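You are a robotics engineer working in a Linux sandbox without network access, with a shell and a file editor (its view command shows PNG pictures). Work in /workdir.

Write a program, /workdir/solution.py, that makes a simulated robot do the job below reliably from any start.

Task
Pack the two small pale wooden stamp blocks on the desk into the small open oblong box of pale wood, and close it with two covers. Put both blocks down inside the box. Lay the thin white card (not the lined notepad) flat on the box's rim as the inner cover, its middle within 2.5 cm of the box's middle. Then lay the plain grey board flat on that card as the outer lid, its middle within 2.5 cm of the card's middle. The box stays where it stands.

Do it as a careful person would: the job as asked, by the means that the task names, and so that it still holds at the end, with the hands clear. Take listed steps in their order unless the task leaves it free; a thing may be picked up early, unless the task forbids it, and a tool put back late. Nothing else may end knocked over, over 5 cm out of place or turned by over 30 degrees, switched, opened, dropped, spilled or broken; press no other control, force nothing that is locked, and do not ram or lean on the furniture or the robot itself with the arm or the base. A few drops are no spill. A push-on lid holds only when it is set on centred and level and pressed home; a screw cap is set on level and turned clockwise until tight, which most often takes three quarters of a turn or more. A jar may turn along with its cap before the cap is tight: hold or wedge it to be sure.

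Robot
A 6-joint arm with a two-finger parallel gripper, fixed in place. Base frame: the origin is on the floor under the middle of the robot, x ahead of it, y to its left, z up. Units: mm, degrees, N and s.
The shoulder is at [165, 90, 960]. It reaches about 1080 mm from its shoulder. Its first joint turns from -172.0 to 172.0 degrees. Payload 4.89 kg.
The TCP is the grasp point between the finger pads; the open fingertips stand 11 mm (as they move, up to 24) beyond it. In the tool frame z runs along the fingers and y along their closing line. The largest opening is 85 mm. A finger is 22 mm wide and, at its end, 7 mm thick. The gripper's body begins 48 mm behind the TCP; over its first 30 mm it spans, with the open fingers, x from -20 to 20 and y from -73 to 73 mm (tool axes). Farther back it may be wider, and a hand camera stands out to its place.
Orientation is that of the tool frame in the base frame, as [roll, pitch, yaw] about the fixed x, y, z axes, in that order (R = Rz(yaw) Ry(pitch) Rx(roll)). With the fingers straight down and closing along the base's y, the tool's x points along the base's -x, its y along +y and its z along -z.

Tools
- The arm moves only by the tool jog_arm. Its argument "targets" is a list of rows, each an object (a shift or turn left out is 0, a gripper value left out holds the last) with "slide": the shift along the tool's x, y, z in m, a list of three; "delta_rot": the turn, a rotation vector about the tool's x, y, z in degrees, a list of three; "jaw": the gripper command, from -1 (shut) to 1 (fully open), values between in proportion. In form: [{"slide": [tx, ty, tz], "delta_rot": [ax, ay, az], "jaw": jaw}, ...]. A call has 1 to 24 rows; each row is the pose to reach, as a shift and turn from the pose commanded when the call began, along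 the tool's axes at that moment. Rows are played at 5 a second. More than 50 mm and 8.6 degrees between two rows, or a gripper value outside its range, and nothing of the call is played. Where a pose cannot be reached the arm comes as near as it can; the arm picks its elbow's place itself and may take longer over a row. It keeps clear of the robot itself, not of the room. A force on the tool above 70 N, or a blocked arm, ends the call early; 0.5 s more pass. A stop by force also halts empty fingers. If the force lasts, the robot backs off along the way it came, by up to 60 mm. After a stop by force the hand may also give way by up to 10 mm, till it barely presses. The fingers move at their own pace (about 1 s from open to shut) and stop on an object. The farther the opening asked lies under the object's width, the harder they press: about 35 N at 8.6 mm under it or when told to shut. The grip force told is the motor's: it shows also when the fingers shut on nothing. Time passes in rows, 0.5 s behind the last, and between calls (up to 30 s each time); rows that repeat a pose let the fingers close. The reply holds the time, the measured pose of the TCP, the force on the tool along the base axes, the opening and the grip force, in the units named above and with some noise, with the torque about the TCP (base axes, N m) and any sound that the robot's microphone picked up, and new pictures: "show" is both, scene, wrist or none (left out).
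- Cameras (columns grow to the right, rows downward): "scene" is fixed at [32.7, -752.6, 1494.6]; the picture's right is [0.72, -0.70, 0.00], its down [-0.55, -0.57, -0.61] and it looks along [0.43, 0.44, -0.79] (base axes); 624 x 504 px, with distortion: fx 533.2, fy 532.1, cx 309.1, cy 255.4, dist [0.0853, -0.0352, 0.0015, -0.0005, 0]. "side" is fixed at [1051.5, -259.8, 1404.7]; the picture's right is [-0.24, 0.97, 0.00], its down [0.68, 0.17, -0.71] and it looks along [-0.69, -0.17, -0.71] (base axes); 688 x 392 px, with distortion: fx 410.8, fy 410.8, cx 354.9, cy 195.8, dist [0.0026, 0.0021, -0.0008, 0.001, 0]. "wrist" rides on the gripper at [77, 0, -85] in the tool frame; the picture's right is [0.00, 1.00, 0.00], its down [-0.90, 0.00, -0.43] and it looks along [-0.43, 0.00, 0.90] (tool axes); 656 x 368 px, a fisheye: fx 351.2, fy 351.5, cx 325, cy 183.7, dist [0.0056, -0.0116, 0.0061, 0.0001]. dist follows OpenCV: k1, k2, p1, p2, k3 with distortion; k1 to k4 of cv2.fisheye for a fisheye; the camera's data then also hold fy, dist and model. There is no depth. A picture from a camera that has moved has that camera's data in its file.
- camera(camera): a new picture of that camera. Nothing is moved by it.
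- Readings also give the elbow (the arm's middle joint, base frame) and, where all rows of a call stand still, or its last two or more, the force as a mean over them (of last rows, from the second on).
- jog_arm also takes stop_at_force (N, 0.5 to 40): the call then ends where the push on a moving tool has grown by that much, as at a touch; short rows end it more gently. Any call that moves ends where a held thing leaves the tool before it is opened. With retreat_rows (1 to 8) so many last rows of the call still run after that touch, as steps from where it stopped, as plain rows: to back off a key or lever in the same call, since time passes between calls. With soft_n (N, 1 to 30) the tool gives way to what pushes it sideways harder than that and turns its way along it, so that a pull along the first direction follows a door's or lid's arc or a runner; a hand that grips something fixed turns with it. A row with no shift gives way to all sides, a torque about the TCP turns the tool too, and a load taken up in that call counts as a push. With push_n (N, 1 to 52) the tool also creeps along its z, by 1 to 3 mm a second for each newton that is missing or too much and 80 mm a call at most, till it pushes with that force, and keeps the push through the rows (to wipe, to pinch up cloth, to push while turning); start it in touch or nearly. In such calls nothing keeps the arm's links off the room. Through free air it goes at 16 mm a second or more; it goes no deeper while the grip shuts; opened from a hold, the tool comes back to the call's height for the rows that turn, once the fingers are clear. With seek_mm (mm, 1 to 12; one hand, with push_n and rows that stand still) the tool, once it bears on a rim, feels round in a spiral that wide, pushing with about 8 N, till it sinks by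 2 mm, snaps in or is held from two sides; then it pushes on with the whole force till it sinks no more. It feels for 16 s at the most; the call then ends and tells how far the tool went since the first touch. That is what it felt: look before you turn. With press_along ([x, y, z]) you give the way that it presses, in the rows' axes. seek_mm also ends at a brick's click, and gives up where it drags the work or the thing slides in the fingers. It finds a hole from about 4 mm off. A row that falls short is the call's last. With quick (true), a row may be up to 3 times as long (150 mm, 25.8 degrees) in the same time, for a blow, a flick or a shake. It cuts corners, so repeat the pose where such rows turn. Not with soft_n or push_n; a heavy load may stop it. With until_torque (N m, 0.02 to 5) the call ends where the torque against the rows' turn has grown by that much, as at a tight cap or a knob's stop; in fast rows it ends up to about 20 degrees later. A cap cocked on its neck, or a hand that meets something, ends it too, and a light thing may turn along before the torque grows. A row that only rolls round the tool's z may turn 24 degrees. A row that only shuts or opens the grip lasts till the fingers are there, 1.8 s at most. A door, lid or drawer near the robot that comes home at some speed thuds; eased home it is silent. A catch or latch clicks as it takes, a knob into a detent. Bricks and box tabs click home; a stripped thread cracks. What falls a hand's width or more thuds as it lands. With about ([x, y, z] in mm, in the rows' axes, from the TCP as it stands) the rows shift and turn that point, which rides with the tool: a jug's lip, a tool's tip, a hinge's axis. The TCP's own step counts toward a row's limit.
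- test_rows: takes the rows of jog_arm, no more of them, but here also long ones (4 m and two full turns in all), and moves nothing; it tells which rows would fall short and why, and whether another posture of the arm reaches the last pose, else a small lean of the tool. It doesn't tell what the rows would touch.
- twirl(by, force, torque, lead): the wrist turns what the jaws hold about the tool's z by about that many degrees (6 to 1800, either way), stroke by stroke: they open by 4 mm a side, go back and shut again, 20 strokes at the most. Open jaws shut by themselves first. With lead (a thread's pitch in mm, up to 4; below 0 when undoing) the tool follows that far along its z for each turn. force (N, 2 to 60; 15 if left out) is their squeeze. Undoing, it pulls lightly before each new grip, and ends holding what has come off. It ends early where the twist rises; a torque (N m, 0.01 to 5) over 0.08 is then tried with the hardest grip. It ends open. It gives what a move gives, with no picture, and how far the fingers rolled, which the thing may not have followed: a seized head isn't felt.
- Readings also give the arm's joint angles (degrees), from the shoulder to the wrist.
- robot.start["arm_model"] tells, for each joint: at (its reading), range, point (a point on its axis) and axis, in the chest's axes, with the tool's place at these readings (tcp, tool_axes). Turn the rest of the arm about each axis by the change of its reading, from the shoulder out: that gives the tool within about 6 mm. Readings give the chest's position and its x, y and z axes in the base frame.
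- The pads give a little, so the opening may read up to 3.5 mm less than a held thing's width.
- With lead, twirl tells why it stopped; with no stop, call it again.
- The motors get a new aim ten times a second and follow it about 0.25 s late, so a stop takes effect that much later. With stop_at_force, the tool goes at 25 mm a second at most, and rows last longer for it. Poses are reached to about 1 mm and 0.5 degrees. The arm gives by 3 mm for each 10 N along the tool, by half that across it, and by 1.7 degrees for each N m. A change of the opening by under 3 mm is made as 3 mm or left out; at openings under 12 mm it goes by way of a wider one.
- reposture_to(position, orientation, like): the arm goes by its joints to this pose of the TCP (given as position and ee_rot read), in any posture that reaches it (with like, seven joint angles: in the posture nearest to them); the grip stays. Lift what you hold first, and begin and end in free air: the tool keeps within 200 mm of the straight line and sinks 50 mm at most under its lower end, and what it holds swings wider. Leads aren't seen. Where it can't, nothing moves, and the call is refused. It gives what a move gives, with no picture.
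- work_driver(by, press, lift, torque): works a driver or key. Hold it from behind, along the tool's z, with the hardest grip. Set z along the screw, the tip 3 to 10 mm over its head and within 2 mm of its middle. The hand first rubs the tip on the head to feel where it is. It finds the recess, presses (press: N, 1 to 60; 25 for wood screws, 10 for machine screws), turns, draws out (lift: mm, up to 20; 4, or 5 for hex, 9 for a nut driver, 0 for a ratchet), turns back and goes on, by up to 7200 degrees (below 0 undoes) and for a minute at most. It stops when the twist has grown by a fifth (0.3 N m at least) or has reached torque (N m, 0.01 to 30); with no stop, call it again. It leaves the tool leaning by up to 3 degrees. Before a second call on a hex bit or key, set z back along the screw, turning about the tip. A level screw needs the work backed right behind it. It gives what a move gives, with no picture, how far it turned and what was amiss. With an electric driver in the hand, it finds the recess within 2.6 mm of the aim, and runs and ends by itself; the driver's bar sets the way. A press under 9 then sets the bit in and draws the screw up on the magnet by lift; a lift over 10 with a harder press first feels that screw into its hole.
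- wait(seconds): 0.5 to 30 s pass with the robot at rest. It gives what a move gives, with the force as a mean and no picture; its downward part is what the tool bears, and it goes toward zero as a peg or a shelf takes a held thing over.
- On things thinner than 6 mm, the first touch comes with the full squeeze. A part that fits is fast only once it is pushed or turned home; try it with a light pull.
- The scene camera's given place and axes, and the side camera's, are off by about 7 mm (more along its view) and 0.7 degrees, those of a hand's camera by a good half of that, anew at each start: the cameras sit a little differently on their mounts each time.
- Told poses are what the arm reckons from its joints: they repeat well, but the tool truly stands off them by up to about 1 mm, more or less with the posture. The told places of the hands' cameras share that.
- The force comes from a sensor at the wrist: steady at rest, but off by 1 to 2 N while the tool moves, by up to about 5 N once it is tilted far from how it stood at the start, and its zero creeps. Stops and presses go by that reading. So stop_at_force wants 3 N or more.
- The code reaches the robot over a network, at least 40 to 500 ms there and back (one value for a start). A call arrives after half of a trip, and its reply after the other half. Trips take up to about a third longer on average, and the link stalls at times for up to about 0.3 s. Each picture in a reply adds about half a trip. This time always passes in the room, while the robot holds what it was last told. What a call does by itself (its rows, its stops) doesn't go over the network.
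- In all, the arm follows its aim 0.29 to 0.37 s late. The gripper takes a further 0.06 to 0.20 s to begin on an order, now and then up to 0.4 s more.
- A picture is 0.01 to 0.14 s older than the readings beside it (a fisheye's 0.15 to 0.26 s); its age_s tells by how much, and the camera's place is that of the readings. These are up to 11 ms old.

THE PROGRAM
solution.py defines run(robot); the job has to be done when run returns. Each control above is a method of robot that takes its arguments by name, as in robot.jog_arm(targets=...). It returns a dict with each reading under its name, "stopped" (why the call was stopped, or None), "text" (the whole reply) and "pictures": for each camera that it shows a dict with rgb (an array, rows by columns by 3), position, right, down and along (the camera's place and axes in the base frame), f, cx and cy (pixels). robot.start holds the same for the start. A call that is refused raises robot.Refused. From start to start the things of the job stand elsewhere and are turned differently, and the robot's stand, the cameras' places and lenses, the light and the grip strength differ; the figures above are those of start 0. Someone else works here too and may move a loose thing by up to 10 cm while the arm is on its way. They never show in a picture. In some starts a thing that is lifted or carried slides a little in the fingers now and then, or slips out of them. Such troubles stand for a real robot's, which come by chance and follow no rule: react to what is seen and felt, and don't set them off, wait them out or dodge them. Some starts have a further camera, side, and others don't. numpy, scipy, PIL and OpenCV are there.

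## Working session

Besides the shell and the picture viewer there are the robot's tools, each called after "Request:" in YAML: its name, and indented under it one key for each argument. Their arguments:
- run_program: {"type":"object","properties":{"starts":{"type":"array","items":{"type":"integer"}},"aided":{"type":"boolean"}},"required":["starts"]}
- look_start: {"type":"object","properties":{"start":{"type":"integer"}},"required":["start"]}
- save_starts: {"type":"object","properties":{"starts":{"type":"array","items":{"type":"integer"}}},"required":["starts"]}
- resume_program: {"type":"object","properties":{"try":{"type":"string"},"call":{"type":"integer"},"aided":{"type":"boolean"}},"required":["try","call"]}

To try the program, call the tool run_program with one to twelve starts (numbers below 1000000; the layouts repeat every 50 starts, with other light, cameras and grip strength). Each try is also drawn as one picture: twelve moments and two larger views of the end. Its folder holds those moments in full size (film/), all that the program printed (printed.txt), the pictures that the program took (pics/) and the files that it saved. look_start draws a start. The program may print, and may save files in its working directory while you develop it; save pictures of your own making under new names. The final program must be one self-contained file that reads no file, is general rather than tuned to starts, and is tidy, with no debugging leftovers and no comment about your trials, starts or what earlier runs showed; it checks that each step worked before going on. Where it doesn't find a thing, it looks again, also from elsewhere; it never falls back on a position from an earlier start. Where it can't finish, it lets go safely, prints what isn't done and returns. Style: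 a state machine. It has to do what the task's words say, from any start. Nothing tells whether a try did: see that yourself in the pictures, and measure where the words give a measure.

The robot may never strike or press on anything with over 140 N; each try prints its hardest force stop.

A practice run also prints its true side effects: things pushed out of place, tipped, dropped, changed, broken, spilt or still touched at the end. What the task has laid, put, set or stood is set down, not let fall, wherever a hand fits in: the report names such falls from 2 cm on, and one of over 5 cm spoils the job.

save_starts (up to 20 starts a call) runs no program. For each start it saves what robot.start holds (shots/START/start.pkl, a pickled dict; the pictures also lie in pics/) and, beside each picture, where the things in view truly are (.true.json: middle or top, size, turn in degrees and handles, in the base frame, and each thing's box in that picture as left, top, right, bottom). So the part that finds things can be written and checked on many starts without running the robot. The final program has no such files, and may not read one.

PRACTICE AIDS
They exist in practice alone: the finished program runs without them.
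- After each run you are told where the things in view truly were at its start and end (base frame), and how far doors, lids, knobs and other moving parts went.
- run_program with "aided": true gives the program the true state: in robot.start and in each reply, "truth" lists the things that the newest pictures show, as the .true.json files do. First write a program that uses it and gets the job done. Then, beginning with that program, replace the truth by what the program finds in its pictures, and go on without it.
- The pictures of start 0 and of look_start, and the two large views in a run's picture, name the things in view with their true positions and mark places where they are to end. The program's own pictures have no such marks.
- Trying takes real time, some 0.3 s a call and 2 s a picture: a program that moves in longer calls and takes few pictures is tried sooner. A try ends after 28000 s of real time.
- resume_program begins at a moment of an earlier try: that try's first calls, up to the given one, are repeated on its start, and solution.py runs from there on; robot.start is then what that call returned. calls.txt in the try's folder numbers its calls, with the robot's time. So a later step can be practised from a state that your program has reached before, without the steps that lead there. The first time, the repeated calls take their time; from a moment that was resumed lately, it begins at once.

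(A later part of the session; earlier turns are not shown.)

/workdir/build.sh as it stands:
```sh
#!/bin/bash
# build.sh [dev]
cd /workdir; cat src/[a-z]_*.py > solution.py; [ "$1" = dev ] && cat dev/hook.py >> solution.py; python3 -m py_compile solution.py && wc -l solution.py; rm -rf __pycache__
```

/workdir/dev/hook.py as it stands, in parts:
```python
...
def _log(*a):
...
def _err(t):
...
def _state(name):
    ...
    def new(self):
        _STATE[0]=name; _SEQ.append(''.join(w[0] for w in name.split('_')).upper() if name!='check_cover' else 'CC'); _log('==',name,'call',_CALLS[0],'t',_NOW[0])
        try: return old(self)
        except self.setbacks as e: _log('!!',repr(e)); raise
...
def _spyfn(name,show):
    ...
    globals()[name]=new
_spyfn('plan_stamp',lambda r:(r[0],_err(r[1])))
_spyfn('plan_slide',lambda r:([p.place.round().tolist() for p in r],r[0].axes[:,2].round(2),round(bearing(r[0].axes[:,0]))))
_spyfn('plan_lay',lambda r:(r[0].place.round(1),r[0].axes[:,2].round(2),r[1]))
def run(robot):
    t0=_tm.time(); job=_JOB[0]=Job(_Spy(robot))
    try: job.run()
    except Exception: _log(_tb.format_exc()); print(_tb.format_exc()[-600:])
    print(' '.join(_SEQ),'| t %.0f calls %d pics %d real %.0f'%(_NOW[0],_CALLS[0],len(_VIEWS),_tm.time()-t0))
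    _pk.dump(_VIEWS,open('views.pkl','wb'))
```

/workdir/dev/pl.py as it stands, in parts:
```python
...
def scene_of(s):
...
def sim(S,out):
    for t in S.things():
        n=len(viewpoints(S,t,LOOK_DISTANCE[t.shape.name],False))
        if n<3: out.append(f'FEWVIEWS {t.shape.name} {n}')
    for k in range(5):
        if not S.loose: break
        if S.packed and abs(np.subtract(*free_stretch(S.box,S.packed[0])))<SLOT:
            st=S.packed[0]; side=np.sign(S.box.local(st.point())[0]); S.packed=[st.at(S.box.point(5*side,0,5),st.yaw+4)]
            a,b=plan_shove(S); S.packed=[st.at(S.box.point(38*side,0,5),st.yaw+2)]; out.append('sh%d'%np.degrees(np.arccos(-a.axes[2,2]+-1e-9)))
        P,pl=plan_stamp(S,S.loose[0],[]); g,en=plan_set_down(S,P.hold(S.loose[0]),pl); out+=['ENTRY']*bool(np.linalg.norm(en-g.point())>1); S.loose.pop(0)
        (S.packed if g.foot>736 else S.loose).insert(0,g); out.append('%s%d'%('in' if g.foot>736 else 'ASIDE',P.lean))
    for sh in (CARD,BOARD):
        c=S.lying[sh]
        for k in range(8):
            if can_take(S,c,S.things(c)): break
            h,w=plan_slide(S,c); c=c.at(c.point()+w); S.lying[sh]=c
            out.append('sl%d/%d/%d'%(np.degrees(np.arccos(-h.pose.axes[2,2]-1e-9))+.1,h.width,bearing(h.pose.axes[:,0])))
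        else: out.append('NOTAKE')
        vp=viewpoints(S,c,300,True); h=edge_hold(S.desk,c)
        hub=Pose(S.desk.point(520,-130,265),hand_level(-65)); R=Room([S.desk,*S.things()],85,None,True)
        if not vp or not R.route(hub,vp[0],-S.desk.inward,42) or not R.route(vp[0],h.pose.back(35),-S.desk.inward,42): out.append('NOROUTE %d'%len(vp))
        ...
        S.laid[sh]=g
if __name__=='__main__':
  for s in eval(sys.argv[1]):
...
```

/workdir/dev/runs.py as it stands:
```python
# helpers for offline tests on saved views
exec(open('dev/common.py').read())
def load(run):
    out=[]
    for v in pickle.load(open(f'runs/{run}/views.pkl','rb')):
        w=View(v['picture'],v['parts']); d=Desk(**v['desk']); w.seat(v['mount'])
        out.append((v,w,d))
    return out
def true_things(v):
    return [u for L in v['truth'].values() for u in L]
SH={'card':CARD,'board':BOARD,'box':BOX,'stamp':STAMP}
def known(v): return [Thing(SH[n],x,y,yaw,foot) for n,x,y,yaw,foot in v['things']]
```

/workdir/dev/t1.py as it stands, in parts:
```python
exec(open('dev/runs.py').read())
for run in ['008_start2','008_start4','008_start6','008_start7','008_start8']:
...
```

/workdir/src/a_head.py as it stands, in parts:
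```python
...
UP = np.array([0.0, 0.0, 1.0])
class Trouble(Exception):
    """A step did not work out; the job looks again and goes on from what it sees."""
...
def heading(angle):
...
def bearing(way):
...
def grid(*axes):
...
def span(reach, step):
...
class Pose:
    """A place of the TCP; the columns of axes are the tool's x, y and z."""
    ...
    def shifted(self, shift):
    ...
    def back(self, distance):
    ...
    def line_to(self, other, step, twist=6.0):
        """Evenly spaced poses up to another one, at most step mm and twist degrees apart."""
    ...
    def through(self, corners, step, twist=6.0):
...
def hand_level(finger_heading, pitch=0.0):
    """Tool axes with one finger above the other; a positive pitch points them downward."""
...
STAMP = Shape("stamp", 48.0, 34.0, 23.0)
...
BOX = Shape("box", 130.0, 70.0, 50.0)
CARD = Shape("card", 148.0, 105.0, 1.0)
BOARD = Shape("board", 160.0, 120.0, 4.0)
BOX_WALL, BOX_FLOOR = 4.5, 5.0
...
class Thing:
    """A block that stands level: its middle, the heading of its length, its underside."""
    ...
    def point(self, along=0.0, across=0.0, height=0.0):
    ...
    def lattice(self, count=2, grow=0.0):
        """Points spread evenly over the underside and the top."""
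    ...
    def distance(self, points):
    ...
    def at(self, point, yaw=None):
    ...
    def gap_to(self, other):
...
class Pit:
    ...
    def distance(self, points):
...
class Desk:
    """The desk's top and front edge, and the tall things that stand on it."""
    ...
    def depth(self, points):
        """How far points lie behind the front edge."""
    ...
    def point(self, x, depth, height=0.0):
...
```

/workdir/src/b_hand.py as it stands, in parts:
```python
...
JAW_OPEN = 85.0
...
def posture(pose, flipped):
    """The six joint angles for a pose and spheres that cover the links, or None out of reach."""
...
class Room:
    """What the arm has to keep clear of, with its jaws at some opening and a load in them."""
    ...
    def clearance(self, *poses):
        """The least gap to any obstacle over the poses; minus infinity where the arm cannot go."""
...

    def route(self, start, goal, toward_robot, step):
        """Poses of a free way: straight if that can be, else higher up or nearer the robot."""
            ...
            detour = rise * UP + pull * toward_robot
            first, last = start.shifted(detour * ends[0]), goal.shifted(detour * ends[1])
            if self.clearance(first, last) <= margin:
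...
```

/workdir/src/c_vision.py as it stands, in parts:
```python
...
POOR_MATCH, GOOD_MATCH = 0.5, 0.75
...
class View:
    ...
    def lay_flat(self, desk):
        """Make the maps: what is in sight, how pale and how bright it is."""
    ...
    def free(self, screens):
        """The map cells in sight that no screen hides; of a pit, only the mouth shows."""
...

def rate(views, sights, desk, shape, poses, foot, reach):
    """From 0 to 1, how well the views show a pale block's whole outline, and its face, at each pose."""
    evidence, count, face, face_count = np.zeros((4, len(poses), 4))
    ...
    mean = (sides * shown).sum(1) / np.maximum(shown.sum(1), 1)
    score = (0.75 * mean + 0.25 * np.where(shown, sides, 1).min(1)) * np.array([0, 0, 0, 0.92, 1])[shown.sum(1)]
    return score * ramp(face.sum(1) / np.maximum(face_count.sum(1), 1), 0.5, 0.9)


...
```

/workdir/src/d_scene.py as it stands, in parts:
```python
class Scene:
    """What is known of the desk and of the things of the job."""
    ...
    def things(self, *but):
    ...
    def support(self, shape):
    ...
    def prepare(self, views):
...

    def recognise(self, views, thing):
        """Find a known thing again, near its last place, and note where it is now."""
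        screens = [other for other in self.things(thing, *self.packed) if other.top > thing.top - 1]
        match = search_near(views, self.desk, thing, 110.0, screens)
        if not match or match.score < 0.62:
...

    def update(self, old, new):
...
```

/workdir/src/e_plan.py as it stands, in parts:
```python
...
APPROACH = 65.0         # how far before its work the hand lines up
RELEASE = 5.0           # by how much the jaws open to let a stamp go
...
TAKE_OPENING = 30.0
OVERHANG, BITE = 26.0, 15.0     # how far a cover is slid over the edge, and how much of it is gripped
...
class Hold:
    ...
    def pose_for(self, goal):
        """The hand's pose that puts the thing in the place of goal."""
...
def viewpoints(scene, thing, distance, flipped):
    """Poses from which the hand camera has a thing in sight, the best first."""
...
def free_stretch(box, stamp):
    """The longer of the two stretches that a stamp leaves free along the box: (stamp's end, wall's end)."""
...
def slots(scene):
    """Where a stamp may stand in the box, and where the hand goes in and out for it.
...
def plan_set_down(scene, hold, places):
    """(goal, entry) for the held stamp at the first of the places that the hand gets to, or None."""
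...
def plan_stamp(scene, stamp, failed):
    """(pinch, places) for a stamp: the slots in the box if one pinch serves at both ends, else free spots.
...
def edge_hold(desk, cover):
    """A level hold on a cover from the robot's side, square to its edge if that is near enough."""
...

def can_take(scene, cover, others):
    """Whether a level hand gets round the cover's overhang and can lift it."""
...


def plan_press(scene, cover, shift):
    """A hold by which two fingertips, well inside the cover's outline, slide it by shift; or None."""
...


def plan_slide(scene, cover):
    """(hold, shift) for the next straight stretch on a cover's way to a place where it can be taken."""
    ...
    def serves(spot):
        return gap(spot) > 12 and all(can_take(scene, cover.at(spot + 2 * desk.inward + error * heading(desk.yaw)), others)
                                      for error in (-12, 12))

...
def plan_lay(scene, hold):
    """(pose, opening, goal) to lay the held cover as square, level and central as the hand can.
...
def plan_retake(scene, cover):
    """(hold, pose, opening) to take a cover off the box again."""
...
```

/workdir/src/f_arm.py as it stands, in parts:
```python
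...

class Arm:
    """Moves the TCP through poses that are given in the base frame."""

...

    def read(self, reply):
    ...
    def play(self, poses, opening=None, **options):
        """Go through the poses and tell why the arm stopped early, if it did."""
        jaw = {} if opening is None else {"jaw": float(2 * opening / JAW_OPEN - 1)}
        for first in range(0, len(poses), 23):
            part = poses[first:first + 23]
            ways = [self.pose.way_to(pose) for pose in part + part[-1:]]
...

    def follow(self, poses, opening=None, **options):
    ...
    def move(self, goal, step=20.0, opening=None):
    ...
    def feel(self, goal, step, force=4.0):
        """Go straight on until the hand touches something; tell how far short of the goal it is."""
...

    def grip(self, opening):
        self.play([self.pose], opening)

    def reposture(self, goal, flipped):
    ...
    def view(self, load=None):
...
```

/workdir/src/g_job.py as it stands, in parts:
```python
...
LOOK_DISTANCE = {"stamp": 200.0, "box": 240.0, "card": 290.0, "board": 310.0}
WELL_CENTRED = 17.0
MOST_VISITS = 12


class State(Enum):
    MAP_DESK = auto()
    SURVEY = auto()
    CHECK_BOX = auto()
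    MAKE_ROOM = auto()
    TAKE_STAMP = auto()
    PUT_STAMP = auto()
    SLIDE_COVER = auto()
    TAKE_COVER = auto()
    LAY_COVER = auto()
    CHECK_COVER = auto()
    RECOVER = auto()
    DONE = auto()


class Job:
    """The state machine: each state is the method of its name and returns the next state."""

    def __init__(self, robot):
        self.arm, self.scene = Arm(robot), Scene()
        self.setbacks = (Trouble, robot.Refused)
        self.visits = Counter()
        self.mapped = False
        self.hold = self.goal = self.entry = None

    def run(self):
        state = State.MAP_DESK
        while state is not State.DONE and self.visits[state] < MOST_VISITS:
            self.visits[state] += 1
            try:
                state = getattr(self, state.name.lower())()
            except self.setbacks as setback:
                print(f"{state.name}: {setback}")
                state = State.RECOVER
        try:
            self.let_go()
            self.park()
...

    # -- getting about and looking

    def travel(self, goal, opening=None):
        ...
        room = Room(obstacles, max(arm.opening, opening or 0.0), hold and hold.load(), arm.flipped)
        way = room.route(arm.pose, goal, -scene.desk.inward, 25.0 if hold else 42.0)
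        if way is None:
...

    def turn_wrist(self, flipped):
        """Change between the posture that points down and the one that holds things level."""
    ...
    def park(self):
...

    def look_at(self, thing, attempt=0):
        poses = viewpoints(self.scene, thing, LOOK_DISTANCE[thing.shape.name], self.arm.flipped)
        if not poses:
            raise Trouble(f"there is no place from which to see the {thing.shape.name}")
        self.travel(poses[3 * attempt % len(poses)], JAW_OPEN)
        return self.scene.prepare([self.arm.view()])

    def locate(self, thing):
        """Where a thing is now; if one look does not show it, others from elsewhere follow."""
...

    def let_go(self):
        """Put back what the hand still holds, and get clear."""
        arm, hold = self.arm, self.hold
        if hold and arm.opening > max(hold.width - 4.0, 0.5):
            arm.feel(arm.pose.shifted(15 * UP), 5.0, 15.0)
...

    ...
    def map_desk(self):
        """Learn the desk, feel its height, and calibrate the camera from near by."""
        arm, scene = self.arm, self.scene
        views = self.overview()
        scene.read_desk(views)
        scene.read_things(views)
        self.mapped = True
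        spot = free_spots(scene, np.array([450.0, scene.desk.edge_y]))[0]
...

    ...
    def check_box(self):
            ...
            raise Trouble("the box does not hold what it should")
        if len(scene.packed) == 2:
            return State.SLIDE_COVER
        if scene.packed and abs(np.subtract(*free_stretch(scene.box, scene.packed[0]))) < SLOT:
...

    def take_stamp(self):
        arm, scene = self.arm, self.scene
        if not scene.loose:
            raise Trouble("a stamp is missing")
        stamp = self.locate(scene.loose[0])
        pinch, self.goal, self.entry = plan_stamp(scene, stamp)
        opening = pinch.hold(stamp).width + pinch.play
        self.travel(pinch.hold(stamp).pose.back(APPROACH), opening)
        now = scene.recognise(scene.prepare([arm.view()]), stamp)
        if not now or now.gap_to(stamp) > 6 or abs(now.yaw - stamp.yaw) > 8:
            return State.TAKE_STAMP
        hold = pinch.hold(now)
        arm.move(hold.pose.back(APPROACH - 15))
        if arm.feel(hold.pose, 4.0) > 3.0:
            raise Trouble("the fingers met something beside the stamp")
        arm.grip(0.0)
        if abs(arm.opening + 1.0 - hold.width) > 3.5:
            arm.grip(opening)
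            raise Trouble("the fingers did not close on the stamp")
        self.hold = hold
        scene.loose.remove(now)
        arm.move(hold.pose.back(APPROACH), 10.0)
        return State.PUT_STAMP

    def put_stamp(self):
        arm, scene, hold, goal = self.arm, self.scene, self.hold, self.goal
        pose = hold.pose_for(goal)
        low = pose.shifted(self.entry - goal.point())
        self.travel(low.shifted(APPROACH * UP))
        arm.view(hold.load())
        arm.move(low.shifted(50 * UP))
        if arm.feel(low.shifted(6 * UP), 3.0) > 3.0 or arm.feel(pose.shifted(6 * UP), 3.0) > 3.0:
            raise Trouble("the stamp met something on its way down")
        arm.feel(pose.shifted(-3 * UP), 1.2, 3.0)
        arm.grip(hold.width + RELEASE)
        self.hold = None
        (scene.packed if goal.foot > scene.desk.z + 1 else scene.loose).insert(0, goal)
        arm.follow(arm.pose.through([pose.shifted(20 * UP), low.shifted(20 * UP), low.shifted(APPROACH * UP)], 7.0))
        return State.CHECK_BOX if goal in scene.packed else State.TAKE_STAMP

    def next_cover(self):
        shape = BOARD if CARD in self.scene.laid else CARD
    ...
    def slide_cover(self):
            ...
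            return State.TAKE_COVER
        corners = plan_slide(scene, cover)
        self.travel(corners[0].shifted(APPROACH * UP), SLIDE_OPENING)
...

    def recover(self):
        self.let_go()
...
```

```bash
cd /workdir && cat > dev/ed.py <<'E'
def sub(f,a,b):
    f='src/'+f+'.py'; s=open(f).read(); assert s.count(a)==1,(f,a,s.count(a)); open(f,'w').write(s.replace(a,b))
def between(f,a,b,new):
    f='src/'+f+'.py'; s=open(f).read(); i=s.index(a); j=s.index(b,i) if b else len(s); open(f,'w').write(s[:i]+new+s[j:])
E
python3 - <<'E'
exec(open('dev/ed.py').read())
between('e_plan','def slots','def plan_set_down','''def slots(scene):
    """Where a stamp may be let go in the box, and where the hand goes in and out for it; the lowest first.

    The first stamp goes toward the lamp, which leaves the hand the freer end.
    """
    box = scene.box
    if scene.packed:
        face, wall = free_stretch(box, scene.packed[0])
        alongs = [((face + wall) / 2 + shift,) * 2 for shift in (0.0, -3.0 * np.sign(wall))]
    else:
        side = np.copysign(1.0, (scene.desk.shade - box.xy) @ heading(box.yaw)[:2])
        alongs = [(6 * side, 6 * side), (6 * side, -20 * side)]
    return [[box.point(along, 0, BOX_FLOOR + height) for along in pair] for pair in alongs for height in (0, 3, 6)]


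''')
E
sed -i 's/^DS=0/DS=float(os.environ.get("DS",0))/' dev/pl.py
(DS=5 python3 dev/pl.py '[2,4,6,7,8,9,11,21,22,25,34,39]' > v/p0.txt & DS=-5 python3 dev/pl.py '[2,4,6,7,8,9,11,21,22,25,34,39]' > v/p1.txt; wait); cat v/p0.txt v/p1.txt | cut -c1-110; python3 tr.py | grep -E '^ ?(9|21|22|39|6|34) '
```

```text
2 in25 sh25 in25 sl0/60/90 lay0/6/5 sl0/60/90 lay0/0/5 5s
4 in25 sh25 in14 sl0/60/90 lay0/3/5 sl20/60/90 sl0/60/90 lay0/0/5 6s
6 in-14 sh25 in20 sl8/60/90 lay0/3/5 sl14/60/90 sl0/60/90 lay0/0/5 5s
7 in25 sh25 in20 sl0/60/90 lay0/3/5 sl0/60/0 sl0/60/90 lay0/0/5 5s
8 ASIDE14 in25 sh25 in20 sl0/60/90 lay0/6/5 sl0/60/90 lay0/0/5 7s
9 ENTRY in-14 sh14 in-14 sl0/60/90 lay0/9/5 sl14/60/90 sl0/60/90 lay0/6/5 5s
11 in20 sh20 in14 sl0/60/90 lay0/3/5 sl0/60/0 sl0/60/90 lay0/0/5 5s
21 ENTRY in20 sh20 in-20 sl0/60/90 lay0/9/5 sl8/60/90 sl0/60/90 sl0/60/90 lay0/6/5 6s
22 ASIDE14 ENTRY in-30 sh20 in-30 sl0/60/90 lay0/9/5 sl8/60/0 sl0/60/90 lay0/6/5 7s
25 in30 sh20 in14 sl0/60/90 lay0/3/5 sl8/60/90 sl0/60/90 sl0/60/90 lay0/0/5 5s
34 in0 sh8 in-8 sl14/60/180 sl0/60/90 lay4/0/5 sl20/60/90 sl0/60/90 lay8/0/5 5s
39 in14 sh14 in8 sl0/60/90 sl0/60/90 NOROUTE 13 lay0/0/5 sl0/60/90 sl0/60/90 lay0/0/5 4s
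2 in20 sh20 in20 sl0/60/90 lay0/6/5 sl0/60/90 lay0/0/5 5s
4 in20 sh20 in8 sl0/60/90 lay0/3/5 sl20/60/90 sl0/60/90 lay0/0/5 6s
6 in-14 sh25 in20 sl0/60/90 lay0/3/5 sl14/60/90 sl0/60/90 lay0/0/5 5s
7 in20 sh20 in20 sl0/60/90 lay0/3/5 sl0/60/0 sl0/60/90 lay0/0/5 5s
8 ASIDE14 in20 sh20 in14 sl0/60/90 lay0/6/5 sl0/60/90 lay0/0/5 7s
9 ENTRY in-8 sh8 in-8 sl0/60/90 lay0/9/5 sl14/60/90 sl0/60/90 lay0/6/5 5s
11 in14 sh14 in8 sl0/60/90 lay0/3/5 sl0/60/0 sl0/60/90 lay0/0/5 5s
21 ENTRY in14 sh14 in-14 sl0/60/90 lay0/9/5 sl8/60/90 sl0/60/90 sl0/60/90 lay0/6/5 5s
22 ASIDE14 ENTRY in20 sh14 in-20 sl0/60/90 lay0/9/5 sl8/60/0 sl0/60/90 lay0/6/5 6s
25 in25 sh14 in14 sl0/60/90 lay0/3/5 sl8/60/90 sl0/60/90 sl0/60/90 lay0/0/5 5s
34 in0 sh8 in-8 sl14/60/90 sl0/60/90 lay4/0/5 sl20/60/90 sl0/60/90 lay8/0/5 5s
39 in8 sh8 in8 sl0/60/90 sl0/60/90 NOROUTE 13 lay0/0/5 sl0/60/90 sl0/60/90 lay0/0/5 5s
6 tcp [126, -551, 1007] -180 ch 960 side desk [150, -745, 0] box [841, -527, 5] card [659, -512, 0] board [161, -517, 0] st [480, -542, -5] [282, -644, -97]
9 tcp [266, -563, 994] 179 ch 960 side desk [100, -745, 0] box [558, -606, 5] card [517, -464, 0] board [141, -524, 0] st [326, -631, 175] [312, -476, -110]
21 tcp [340, -307, 956] 180 ch 960 side desk [50, -795, 0] box [521, -643, 5] card [457, -520, 0] board [52, -568, 0] st [298, -707, -54] [336, -645, -8]
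22 tcp [123, -457, 934] -180 ch 960 side desk [100, -695, 0] box [561, -571, 5] card [523, -428, 0] board [162, -490, 0] st [557, -811, -125] [413, -430, 52]
34 tcp [508, -208, 1003] -179 ch 960 side desk [150, -695, 0] box [841, -452, 5] card [632, -502, 0] board [165, -500, 0] st [492, -537, -83] [319, -578, 156]
39 tcp [-75, -772, 1124] 180 ch 960 side desk [100, -745, 0] box [642, -512, 5] card [356, -598, 0] board [82, -491, 0] st [533, -602, -84] [474, -621, -95]
```

```bash
cd /workdir && python3 - <<'E'
exec(open('dev/ed.py').read())
sub('c_vision','def rate(views, sights, desk, shape, poses, foot, reach):','def rate(views, sights, desk, shape, poses, foot, reach, glimpse=False):')
sub('c_vision','''show a pale block's whole outline, and its face, at each pose."""''','''show a pale block's outline and face at each pose.

    Three of its sides have to be in sight, for a glimpse two.
    """''')
sub('c_vision','''    score = (0.75 * mean + 0.25 * np.where(shown, sides, 1).min(1)) * np.array([0, 0, 0, 0.92, 1])[shown.sum(1)]
''','''    worth = np.array([0, 0, 0.85 * glimpse, 0.92, 1])[shown.sum(1)]
    score = (0.75 * mean + 0.25 * np.where(shown, sides, 1).min(1)) * worth
''')
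sub('d_scene','''        screens = [other for other in self.things(thing, *self.packed) if other.top > thing.top - 1]
        match = search_near''','''        screens = self.screens(thing)
        match = search_near''')
sub('d_scene','''    def recognise(self''','''    def screens(self, thing):
        return [other for other in self.things(thing, *self.packed) if other.top > thing.top - 1]

    def confirm(self, view, thing):
        """Whether a close view, which shows only a part of a thing, has it still in its place."""
        poses = [thing.x, thing.y, thing.yaw] + grid(span(4, 2), span(4, 2), span(2, 1))
        sight = self.prepare([view])[0].free(self.screens(thing))
        return rate([view], [sight], self.desk, thing.shape, poses, thing.foot, 3.5, True).max() > POOR_MATCH

    def recognise(self''')
sub('f_arm','''    def grip(self, opening):
        self.play([self.pose], opening)
''','''    def slide(self, shift, force):
        """Go level while pressing down."""
        way = [self.pose] * 3 + self.pose.line_to(self.pose.shifted(shift), 6.0)
        for first in range(0, len(way), ROWS):
            level = [pose.shifted((self.pose.place[2] - pose.place[2]) * UP) for pose in way[first:first + ROWS]]
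            self.follow(level, push_n=force, press_along=(-UP @ self.pose.axes).tolist())

    def grip(self, opening):
        self.play([self.pose], opening)

    def holds(self, width):
        """Shut the jaws, and tell whether they stop on something that wide."""
        self.grip(0.0)
        return max(width - 4.0, 0.4 * width) <= self.opening + 0.01 <= width + 2.5
''')
sub('f_arm','''len(poses), 23):
            part = poses[first:first + 23]''','''len(poses), ROWS):
            part = poses[first:first + ROWS]''')
sub('f_arm','class Arm:','ROWS = 23       # poses in one call; the last one is repeated to let the arm settle\n\n\nclass Arm:')
between('g_job','WELL_CENTRED','    # -- getting about','''WELL_CENTRED = 17.0
MOST_VISITS = 8     # to one state, unless the job gets on meanwhile


class State(Enum):
    MAP_DESK = auto()
    SURVEY = auto()
    CHECK_BOX = auto()
    MAKE_ROOM = auto()
    TAKE_STAMP = auto()
    PUT_STAMP = auto()
    SLIDE_COVER = auto()
    TAKE_COVER = auto()
    LAY_COVER = auto()
    CHECK_COVER = auto()
    RETAKE_COVER = auto()
    RECOVER = auto()
    DONE = auto()


class Job:
    """The state machine: each state is the method of its name and returns the next state."""

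    def __init__(self, robot):
        self.arm, self.scene = Arm(robot), Scene()
        self.setbacks = (Trouble, robot.Refused)
        self.visits = Counter()
        self.steps_done = self.most_done = 0
        self.mapped = False
        self.hold = None        # what the hand carries
        self.places = []        # where the carried stamp may go
        self.failed = []        # holds on stamps that came to nothing
        self.doubted = None     # a cover that did not show from close by

    def run(self):
        state = State.MAP_DESK
        while state is not State.DONE and self.visits[state] < MOST_VISITS:
            self.visits[state] += 1
            try:
                state = getattr(self, state.name.lower())()
            except self.setbacks as setback:
                print(f"{state.name}: {setback}")
                state = State.RECOVER
        try:
            self.let_go()
            self.park()
        except self.setbacks as setback:
            print(f"The hand could not be parked: {setback}")
        print("Done." if state is State.DONE else f"Not done: {', '.join(STEPS[self.steps_done:])}.")

    def note_progress(self, steps_done):
        self.steps_done = steps_done
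        if steps_done > self.most_done:
            self.most_done = steps_done
            self.visits.clear()

''')
sub('g_job','WELL_CENTRED = 17.0','''STEPS = ("first stamp in the box", "second stamp in the box", "card on the box", "board on the card")
WELL_CENTRED = 17.0''')
between('g_job','    def look_at','    def locate','''    def look_at(self, thing, attempt=0):
        poses = viewpoints(self.scene, thing, LOOK_DISTANCE[thing.shape.name], self.arm.flipped)
        if not poses:
            raise Trouble(f"there is no place from which to see the {thing.shape.name}")
        self.travel(poses[3 * attempt % len(poses)], None if self.hold else JAW_OPEN)
        return self.scene.prepare([self.arm.view(self.hold and self.hold.load())])

''')
sub('g_job','if hold and arm.opening > max(hold.width - 4.0, 0.5):','if hold and arm.holds(hold.width):')
sub('g_job','''        if len(scene.packed) == 2:
''','''        self.note_progress(len(scene.packed))
        if len(scene.packed) == 2:
''')
between('g_job','    def take_stamp','    def next_cover','''    def take_stamp(self):
        arm, scene = self.arm, self.scene
        if not scene.loose:
            raise Trouble("a stamp is missing")
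        stamp = self.locate(scene.loose[0])
        pinch, self.places = plan_stamp(scene, stamp, self.failed)
        opening = pinch.hold(stamp).width + pinch.play
        self.travel(pinch.hold(stamp).pose.back(APPROACH), opening)
        now = scene.recognise(scene.prepare([arm.view()]), stamp)
        if now and (now.gap_to(stamp) > 6 or abs(now.yaw - stamp.yaw) > 8):
            return State.TAKE_STAMP
        stamp = now or stamp
        hold = pinch.hold(stamp)
        self.failed.append(hold)
        arm.move(hold.pose.back(APPROACH - 15))
        if arm.feel(hold.pose, 4.0) > 5.0:
            raise Trouble("the fingers met something beside the stamp")
        if not arm.holds(hold.width):
            arm.grip(opening)
            raise Trouble("the fingers did not close on the stamp")
        self.failed.pop()
        self.hold = replace(hold, pose=arm.pose)
        scene.loose.remove(stamp)
        arm.move(hold.pose.back(APPROACH), 10.0)
        return State.PUT_STAMP

    def put_stamp(self):
        """Lower the stamp till it stands; it may hang lower in the fingers than it was taken."""
        arm, scene, hold = self.arm, self.scene, self.hold
        goal, entry = plan_set_down(scene, hold, self.places) or (None, None)
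        if goal is None:
            raise Trouble("there is no room to set the stamp down")
        inside = goal.foot > scene.desk.z + 1
        pose, low = hold.pose_for(goal), hold.pose_for(goal.at(entry))
        self.travel(low.shifted(APPROACH * UP))
        box = scene.box
        if inside and not scene.confirm(arm.view(hold.load()), box):
            if self.locate(box).gap_to(box) > 5:
                raise Trouble("the box has been moved")
            self.travel(low.shifted(APPROACH * UP))
        if arm.feel(low.shifted(-2 * UP), 2.5, 3.0) > 19.0:
            raise Trouble("the stamp met something on its way down")
        sideways = pose.place - low.place
        if np.linalg.norm(sideways) > 1.0:
            arm.move(arm.pose.shifted(5 * UP))
            arm.feel(arm.pose.shifted(sideways), 3.0)
            arm.feel(arm.pose.shifted(-5 * UP), 1.5, 3.0)
        arm.grip(hold.width + RELEASE)
        self.hold = None
        (scene.packed if inside else scene.loose).insert(0, goal)
        arm.follow(arm.pose.through([pose.shifted(20 * UP), low.shifted(20 * UP), low.shifted(APPROACH * UP)], 7.0))
        return State.CHECK_BOX if inside else State.TAKE_STAMP

''')
between('g_job','        corners = plan_slide','    def recover','''        hold, shift = plan_slide(scene, cover)
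        self.travel(hold.pose.shifted(APPROACH * UP), hold.width)
        arm.move(hold.pose.shifted(12 * UP))
        if not 2.0 < arm.feel(hold.pose.shifted(-6 * UP), 1.5) < 10.0:
            raise Trouble(f"the fingertips did not come down on the {cover.shape.name}")
        if scene.confirm(arm.view(), cover) or (self.doubted and self.doubted.gap_to(cover) < 5):
            arm.slide(shift, 6.0)
            scene.update(cover, cover.at(cover.point() + shift))
        else:
            self.doubted = cover
        arm.move(arm.pose.shifted(APPROACH * UP))
        return State.SLIDE_COVER

    def clasp(self, hold, pose, opening):
        """Slip the fingers round a cover's overhang and shut them."""
        arm, name = self.arm, hold.thing.shape.name
        self.travel(pose.shifted(-(BITE + 20) * hold.pose.axes[:, 2]), opening)
        if arm.feel(pose, 4.0, 5.0) > 3.0:
            raise Trouble(f"the fingers met something at the {name}")
        if not arm.holds(hold.width):
            arm.grip(opening)
            raise Trouble(f"the fingers did not close on the {name}")
        self.hold = hold

    def take_cover(self):
        scene = self.scene
        self.turn_wrist(True)
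        cover = self.locate(self.next_cover())
        if not can_take(scene, cover, scene.things(cover)):
            return State.SLIDE_COVER
        hold = edge_hold(scene.desk, cover)
        self.clasp(hold, hold.pose.shifted(0.8 * UP), TAKE_OPENING)
        del scene.lying[cover.shape]
        self.arm.move(hold.pose.shifted(85 * UP), 10.0)
        return State.LAY_COVER

    def lay_cover(self):
        arm, scene = self.arm, self.scene
        pose, opening, goal = plan_lay(scene, self.hold)
        self.travel(pose.shifted(30 * UP))
        if arm.feel(pose, 2.5, 5.0) > 4.0:
            raise Trouble(f"the {goal.shape.name} met something on its way down")
        arm.grip(opening)
        self.hold, scene.laid[goal.shape] = None, goal
        arm.move(arm.pose.shifted(-40 * heading(bearing(pose.axes[:, 2]))), 5.0)
        return State.CHECK_COVER

    def top_cover(self):
        return self.scene.laid.get(BOARD) or self.scene.laid[CARD]

    def check_cover(self):
        self.turn_wrist(False)
        cover = self.locate(self.top_cover())
        if cover.gap_to(self.scene.support(cover.shape)) > WELL_CENTRED:
            return State.RETAKE_COVER
        self.note_progress(2 + len(self.scene.laid))
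        return State.DONE if cover.shape is BOARD else State.SLIDE_COVER

    def retake_cover(self):
        cover = self.top_cover()
        hold, pose, opening = plan_retake(self.scene, cover)
        self.turn_wrist(True)
        self.clasp(hold, pose, opening)
        del self.scene.laid[cover.shape]
        self.arm.move(pose.shifted(30 * UP), 10.0)
        return State.LAY_COVER

''')
sub('g_job','''        arm, scene = self.arm, self.scene
        cover = self.locate(self.next_cover())
        if can_take(scene, cover, scene.things(cover)):
''','''        arm, scene = self.arm, self.scene
        self.turn_wrist(False)
        cover = self.locate(self.next_cover())
        if can_take(scene, cover, scene.things(cover), 2.0):
''')
between('e_plan','def can_take','def plan_press','''def can_take(scene, cover, others, spare=0.0):
    """Whether a level hand gets round the cover's overhang and can lift it."""
    pose = edge_hold(scene.desk, cover).pose
    room = Room([scene.desk, *others], TAKE_OPENING, flipped=True)
    above = np.vstack([cover.lattice(9) + height * UP for height in (0, 25, 50)])
    return (room.clearance(pose, pose.back(BITE + 20), pose.shifted(90 * UP)) > 4.0 + spare
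            and all(other.distance(above).min() > 2.0 + spare for other in others if other.top > cover.top + 5))


''')
sub('e_plan','''all(can_take(scene, cover.at(spot + 2 * desk.inward + error * heading(desk.yaw)), others)
                                      for error in (-12, 12))''','''all(can_take(scene, cover.at(spot + error * heading(desk.yaw)), others, 4.0)
                                      for error in (-12, 12))''')
s=open('dev/hook.py').read()
s=s.replace("_spyfn('plan_stamp',lambda r:(r[0],_err(r[1])))","_spyfn('plan_stamp',lambda r:r[0])\n_wrap(Scene,'confirm',lambda s,r,v,t:_log('  confirm',t.shape.name,r))")
s=s.replace("([p.place.round().tolist() for p in r],r[0].axes[:,2].round(2),round(bearing(r[0].axes[:,0])))","(r[0].pose.place.round(),r[1].round(),r[0].width,r[0].pose.axes[:,2].round(2),round(bearing(r[0].pose.axes[:,0])))")
s=s.replace("if name!='check_cover' else 'CC')","if name!='check_cover' else 'CC'); _SEQ[-1]=_SEQ[-1]")
s=s.replace("    print(' '.join(_SEQ),","    _log('SEQ',*_SEQ); print(' '.join(_SEQ),")
open('dev/hook.py','w').write(s)
E
sed -i 's/if can_take(S,c,S.things(c)): break/if can_take(S,c,S.things(c),2.0): break/' dev/pl.py
cat > dev/t2.py <<'E'
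exec(open('dev/runs.py').read())
for run in sys.argv[1:]:
    run=run.strip('/').split('/')[-1]; o=[]
    for v,w,d in load(run):
        if v['state']=='put_stamp':
            w.lay_flat(d); K=known(v); b=K[0]; sc=[]
            for off in ((0,0),(15,0),(0,15),(40,0),(-30,-30)):
                poses=[b.x+off[0],b.y+off[1],b.yaw]+grid(span(4,2),span(4,2),span(2,1))
                sc.append(rate([w],[w.free([])],d,BOX,poses,b.foot,3.5,True).max())
            o.append(np.round(sc,2).tolist())
    print(run,*o)
E
python3 dev/t2.py runs/008_*; python3 - <<'E'
exec(open('/workdir/dev/pl.py').read().split('if __name__')[0])
import collections
for k in ('box','card','board','stamp'):
    P=[]
    for s in range(40):
        S=scene_of(s); dx=S.desk.sorter_x+108
        for t in S.things():
            if t.shape.name==k: P.append((t.x,t.x-dx,S.desk.depth(t.xy)))
    P=np.array(P); print(k,np.percentile(P,[0,10,50,90,100],axis=0).T.round().tolist())
E
```

```text
008_start1 [0.83, 0.46, 0.44, 0.53, 0.12] [0.83, 0.5, 0.46, 0.58, 0.22]
008_start2 [0.95, 0.39, 0.51, 0.27, 0.27]
008_start3 [0.91, 0.43, 0.6, 0.42, 0.17] [0.0, 0.0, 0.0, 0.0, 0.0] [0.95, 0.47, 0.62, 0.53, 0.14]
008_start4 [0.97, 0.36, 0.63, 0.21, 0.3]
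008_start5 [0.92, 0.46, 0.52, 0.56, 0.27] [1.0, 0.4, 0.56, 0.58, 0.29]
008_start6 [0.82, 0.4, 0.73, 0.54, 0.19] [0.81, 0.36, 0.76, 0.56, 0.19]
008_start7 [0.96, 0.41, 0.53, 0.34, 0.39]
008_start8 [0.97, 0.38, 0.48, 0.26, 0.25]
box [[521.0, 610.0, 713.0, 776.0, 841.0], [458.0, 539.0, 606.0, 681.0, 691.0], [76.0, 83.0, 101.0, 118.0, 210.0]]
card [[294.0, 367.0, 460.0, 564.0, 659.0], [194.0, 286.0, 372.0, 443.0, 509.0], [40.0, 52.0, 98.0, 162.0, 223.0]]
board [[52.0, 81.0, 164.0, 274.0, 393.0], [-24.0, 11.0, 68.0, 174.0, 243.0], [58.0, 73.0, 120.0, 172.0, 201.0]]
stamp [[200.0, 273.0, 423.0, 597.0, 680.0], [112.0, 174.0, 326.0, 507.0, 548.0], [29.0, 88.0, 193.0, 245.0, 450.0]]
```

```bash
cd /workdir && python3 - <<'E'
exec(open('dev/ed.py').read())
sub('c_vision','np.array([0, 0, 0.85 * glimpse, 0.92, 1])[shown.sum(1)]','np.array([0, 0, 1, 1, 1] if glimpse else [0, 0, 0, 0.92, 1])[shown.sum(1)]')
sub('d_scene','3.5, True).max() > POOR_MATCH','3.5, True).max() > GOOD_MATCH')
E
./build.sh dev; python3 - <<'E'
exec(open('/workdir/dev/pl.py').read().split('if __name__')[0])
S=scene_of(39); S.loose=[]; c=S.lying[CARD]
for k in range(2):
    h,w=plan_slide(S,c); c=c.at(c.point()+w); S.lying[CARD]=c
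print(c)
vp=viewpoints(S,c,290,True); h=edge_hold(S.desk,c)
hub=Pose(S.desk.point(520,-130,265),hand_level(-65)); R=Room([S.desk,*S.things()],85,None,True)
for v in vp[:6]: print(v.place.round(),posture(v,True)[0].round(),bool(R.route(hub,v,-S.desk.inward,42)),bool(R.route(v,h.pose.back(35),-S.desk.inward,42)))
print(R.clearance(h.pose.back(35)),posture(h.pose.back(35),True)[0],posture(h.pose.back(35),True)[1][-2])
E
```

```text
1636 solution.py
Thing(shape=Shape(name='card', length=148.0, width=105.0, height=1.0), x=np.float64(365.5), y=np.float64(-437.5), yaw=0.0, foot=np.float64(735.0), score=1.0)
[ 354. -354.  915.] [ -61.   16.  104.  -38. -102.  -63.] True False
[ 406. -361.  899.] [ -55.   23.   97.  -39. -104.  -57.] True True
[ 354. -311.  887.] [ -52.   11.  118.  -17. -114.  -59.] True False
[ 406. -322.  874.] [ -46.   20.  110.  -19. -116.  -54.] True True
[ 369. -325.  977.] [ -56.   12.  100.  -47. -104.  -59.] True False
[ 354. -276.  849.] [ -41.   15.  128.    6. -128.  -57.] True False
53.46469502730649 [ -42.57906178   51.35015016  134.52961598   95.87976614 -137.42093822
  -90.        ] [365.5        -98.73561316 735.5         62.        ]
```

```bash
cd /workdir && python3 - <<'E'
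exec(open('dev/ed.py').read())
between('b_hand','    def route','            first, last =','''    def route(self, start, goal, inward, step):
        """Poses of a free way: straight if that can be, else higher up, off the desk or farther out."""
        margin = min(self.clearance(start, goal) - 1.0, 10.0)
        detours = sorted(product((0, 60, 140, 240), (0, 70, 150, 260), (0, 110)), key=sum)
        for (rise, pull, out), ends in product(detours, ((1, 0), (0, 1), (1, 1))):
            detour = rise * UP - pull * inward + out * heading(0)
''')
sub('g_job','goal, -scene.desk.inward, 25.0','goal, scene.desk.inward, 25.0')
E
sed -i 's/-S.desk.inward/S.desk.inward/g' dev/pl.py; python3 dev/pl.py '[39]'; ./build.sh dev
cat > dev/rnd.py <<'E'
exec(open('/workdir/dev/pl.py').read().split('if __name__')[0])
def rscene(seed):
    r=np.random.default_rng(seed); dx=r.choice([50,100,150]); dy=r.choice([-695,-745,-795]); S=Scene()
    S.desk=d=Desk(edge_y=dy+334,sorter_x=dx-108,shade=np.array([dx+586,dy+101.])+r.normal(0,2,2),foot=np.array([dx+661,dy+78.]))
    def put(sh,xr,dr,yaw,placed):
        while True:
            p=d.point(dx+r.uniform(*xr),r.uniform(*dr)); t=Thing(sh,p[0],p[1],yaw,735.)
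            if np.hypot(t.x-60,t.y)>960: continue
            if sh is BOX and np.linalg.norm(t.lattice(9)[:,:2]-d.shade,axis=1).min()<75: continue
            if np.linalg.norm(t.lattice(9)[:,:2]-d.foot,axis=1).min()<85: continue
            if all(min(o.distance(t.lattice(9)).min(),t.distance(o.lattice(9)).min())>8 for o in placed): return t
    S.box=put(BOX,(450,700),(74,215) if r.random()<.4 else (74,120),5.,[]); c=put(CARD,(180,520),(40,225),0.,[S.box]); b=put(BOARD,(-28,250),(55,205),90.,[S.box,c])
    S.lying={CARD:c,BOARD:b}
    for k in range(2): S.loose.append(put(STAMP,(100,560),(28,260),r.uniform(0,180),S.things()))
    return S
if __name__=='__main__':
  for s in eval(sys.argv[1]):
    t0=time.time(); o=[]; S=rscene(s); info=[(t.shape.name[:2],int(t.x-S.desk.sorter_x-108),int(S.desk.depth(t.xy))) for t in S.things()]
    try: sim(S,o)
    except Trouble as e: o+=['FAIL',e]
    print(s,*o,'%.0fs'%(time.time()-t0),S.desk.sorter_x+108,S.desk.edge_y,info,flush=True)
E
nohup python3 dev/rnd.py 'range(0,150)' > v/r0.txt 2>&1 &
```

```text
39 in8 sh8 in8 sl0/60/90 sl0/60/90 lay0/0/5 sl0/60/90 sl0/60/90 lay0/0/5 4s
1636 solution.py
```

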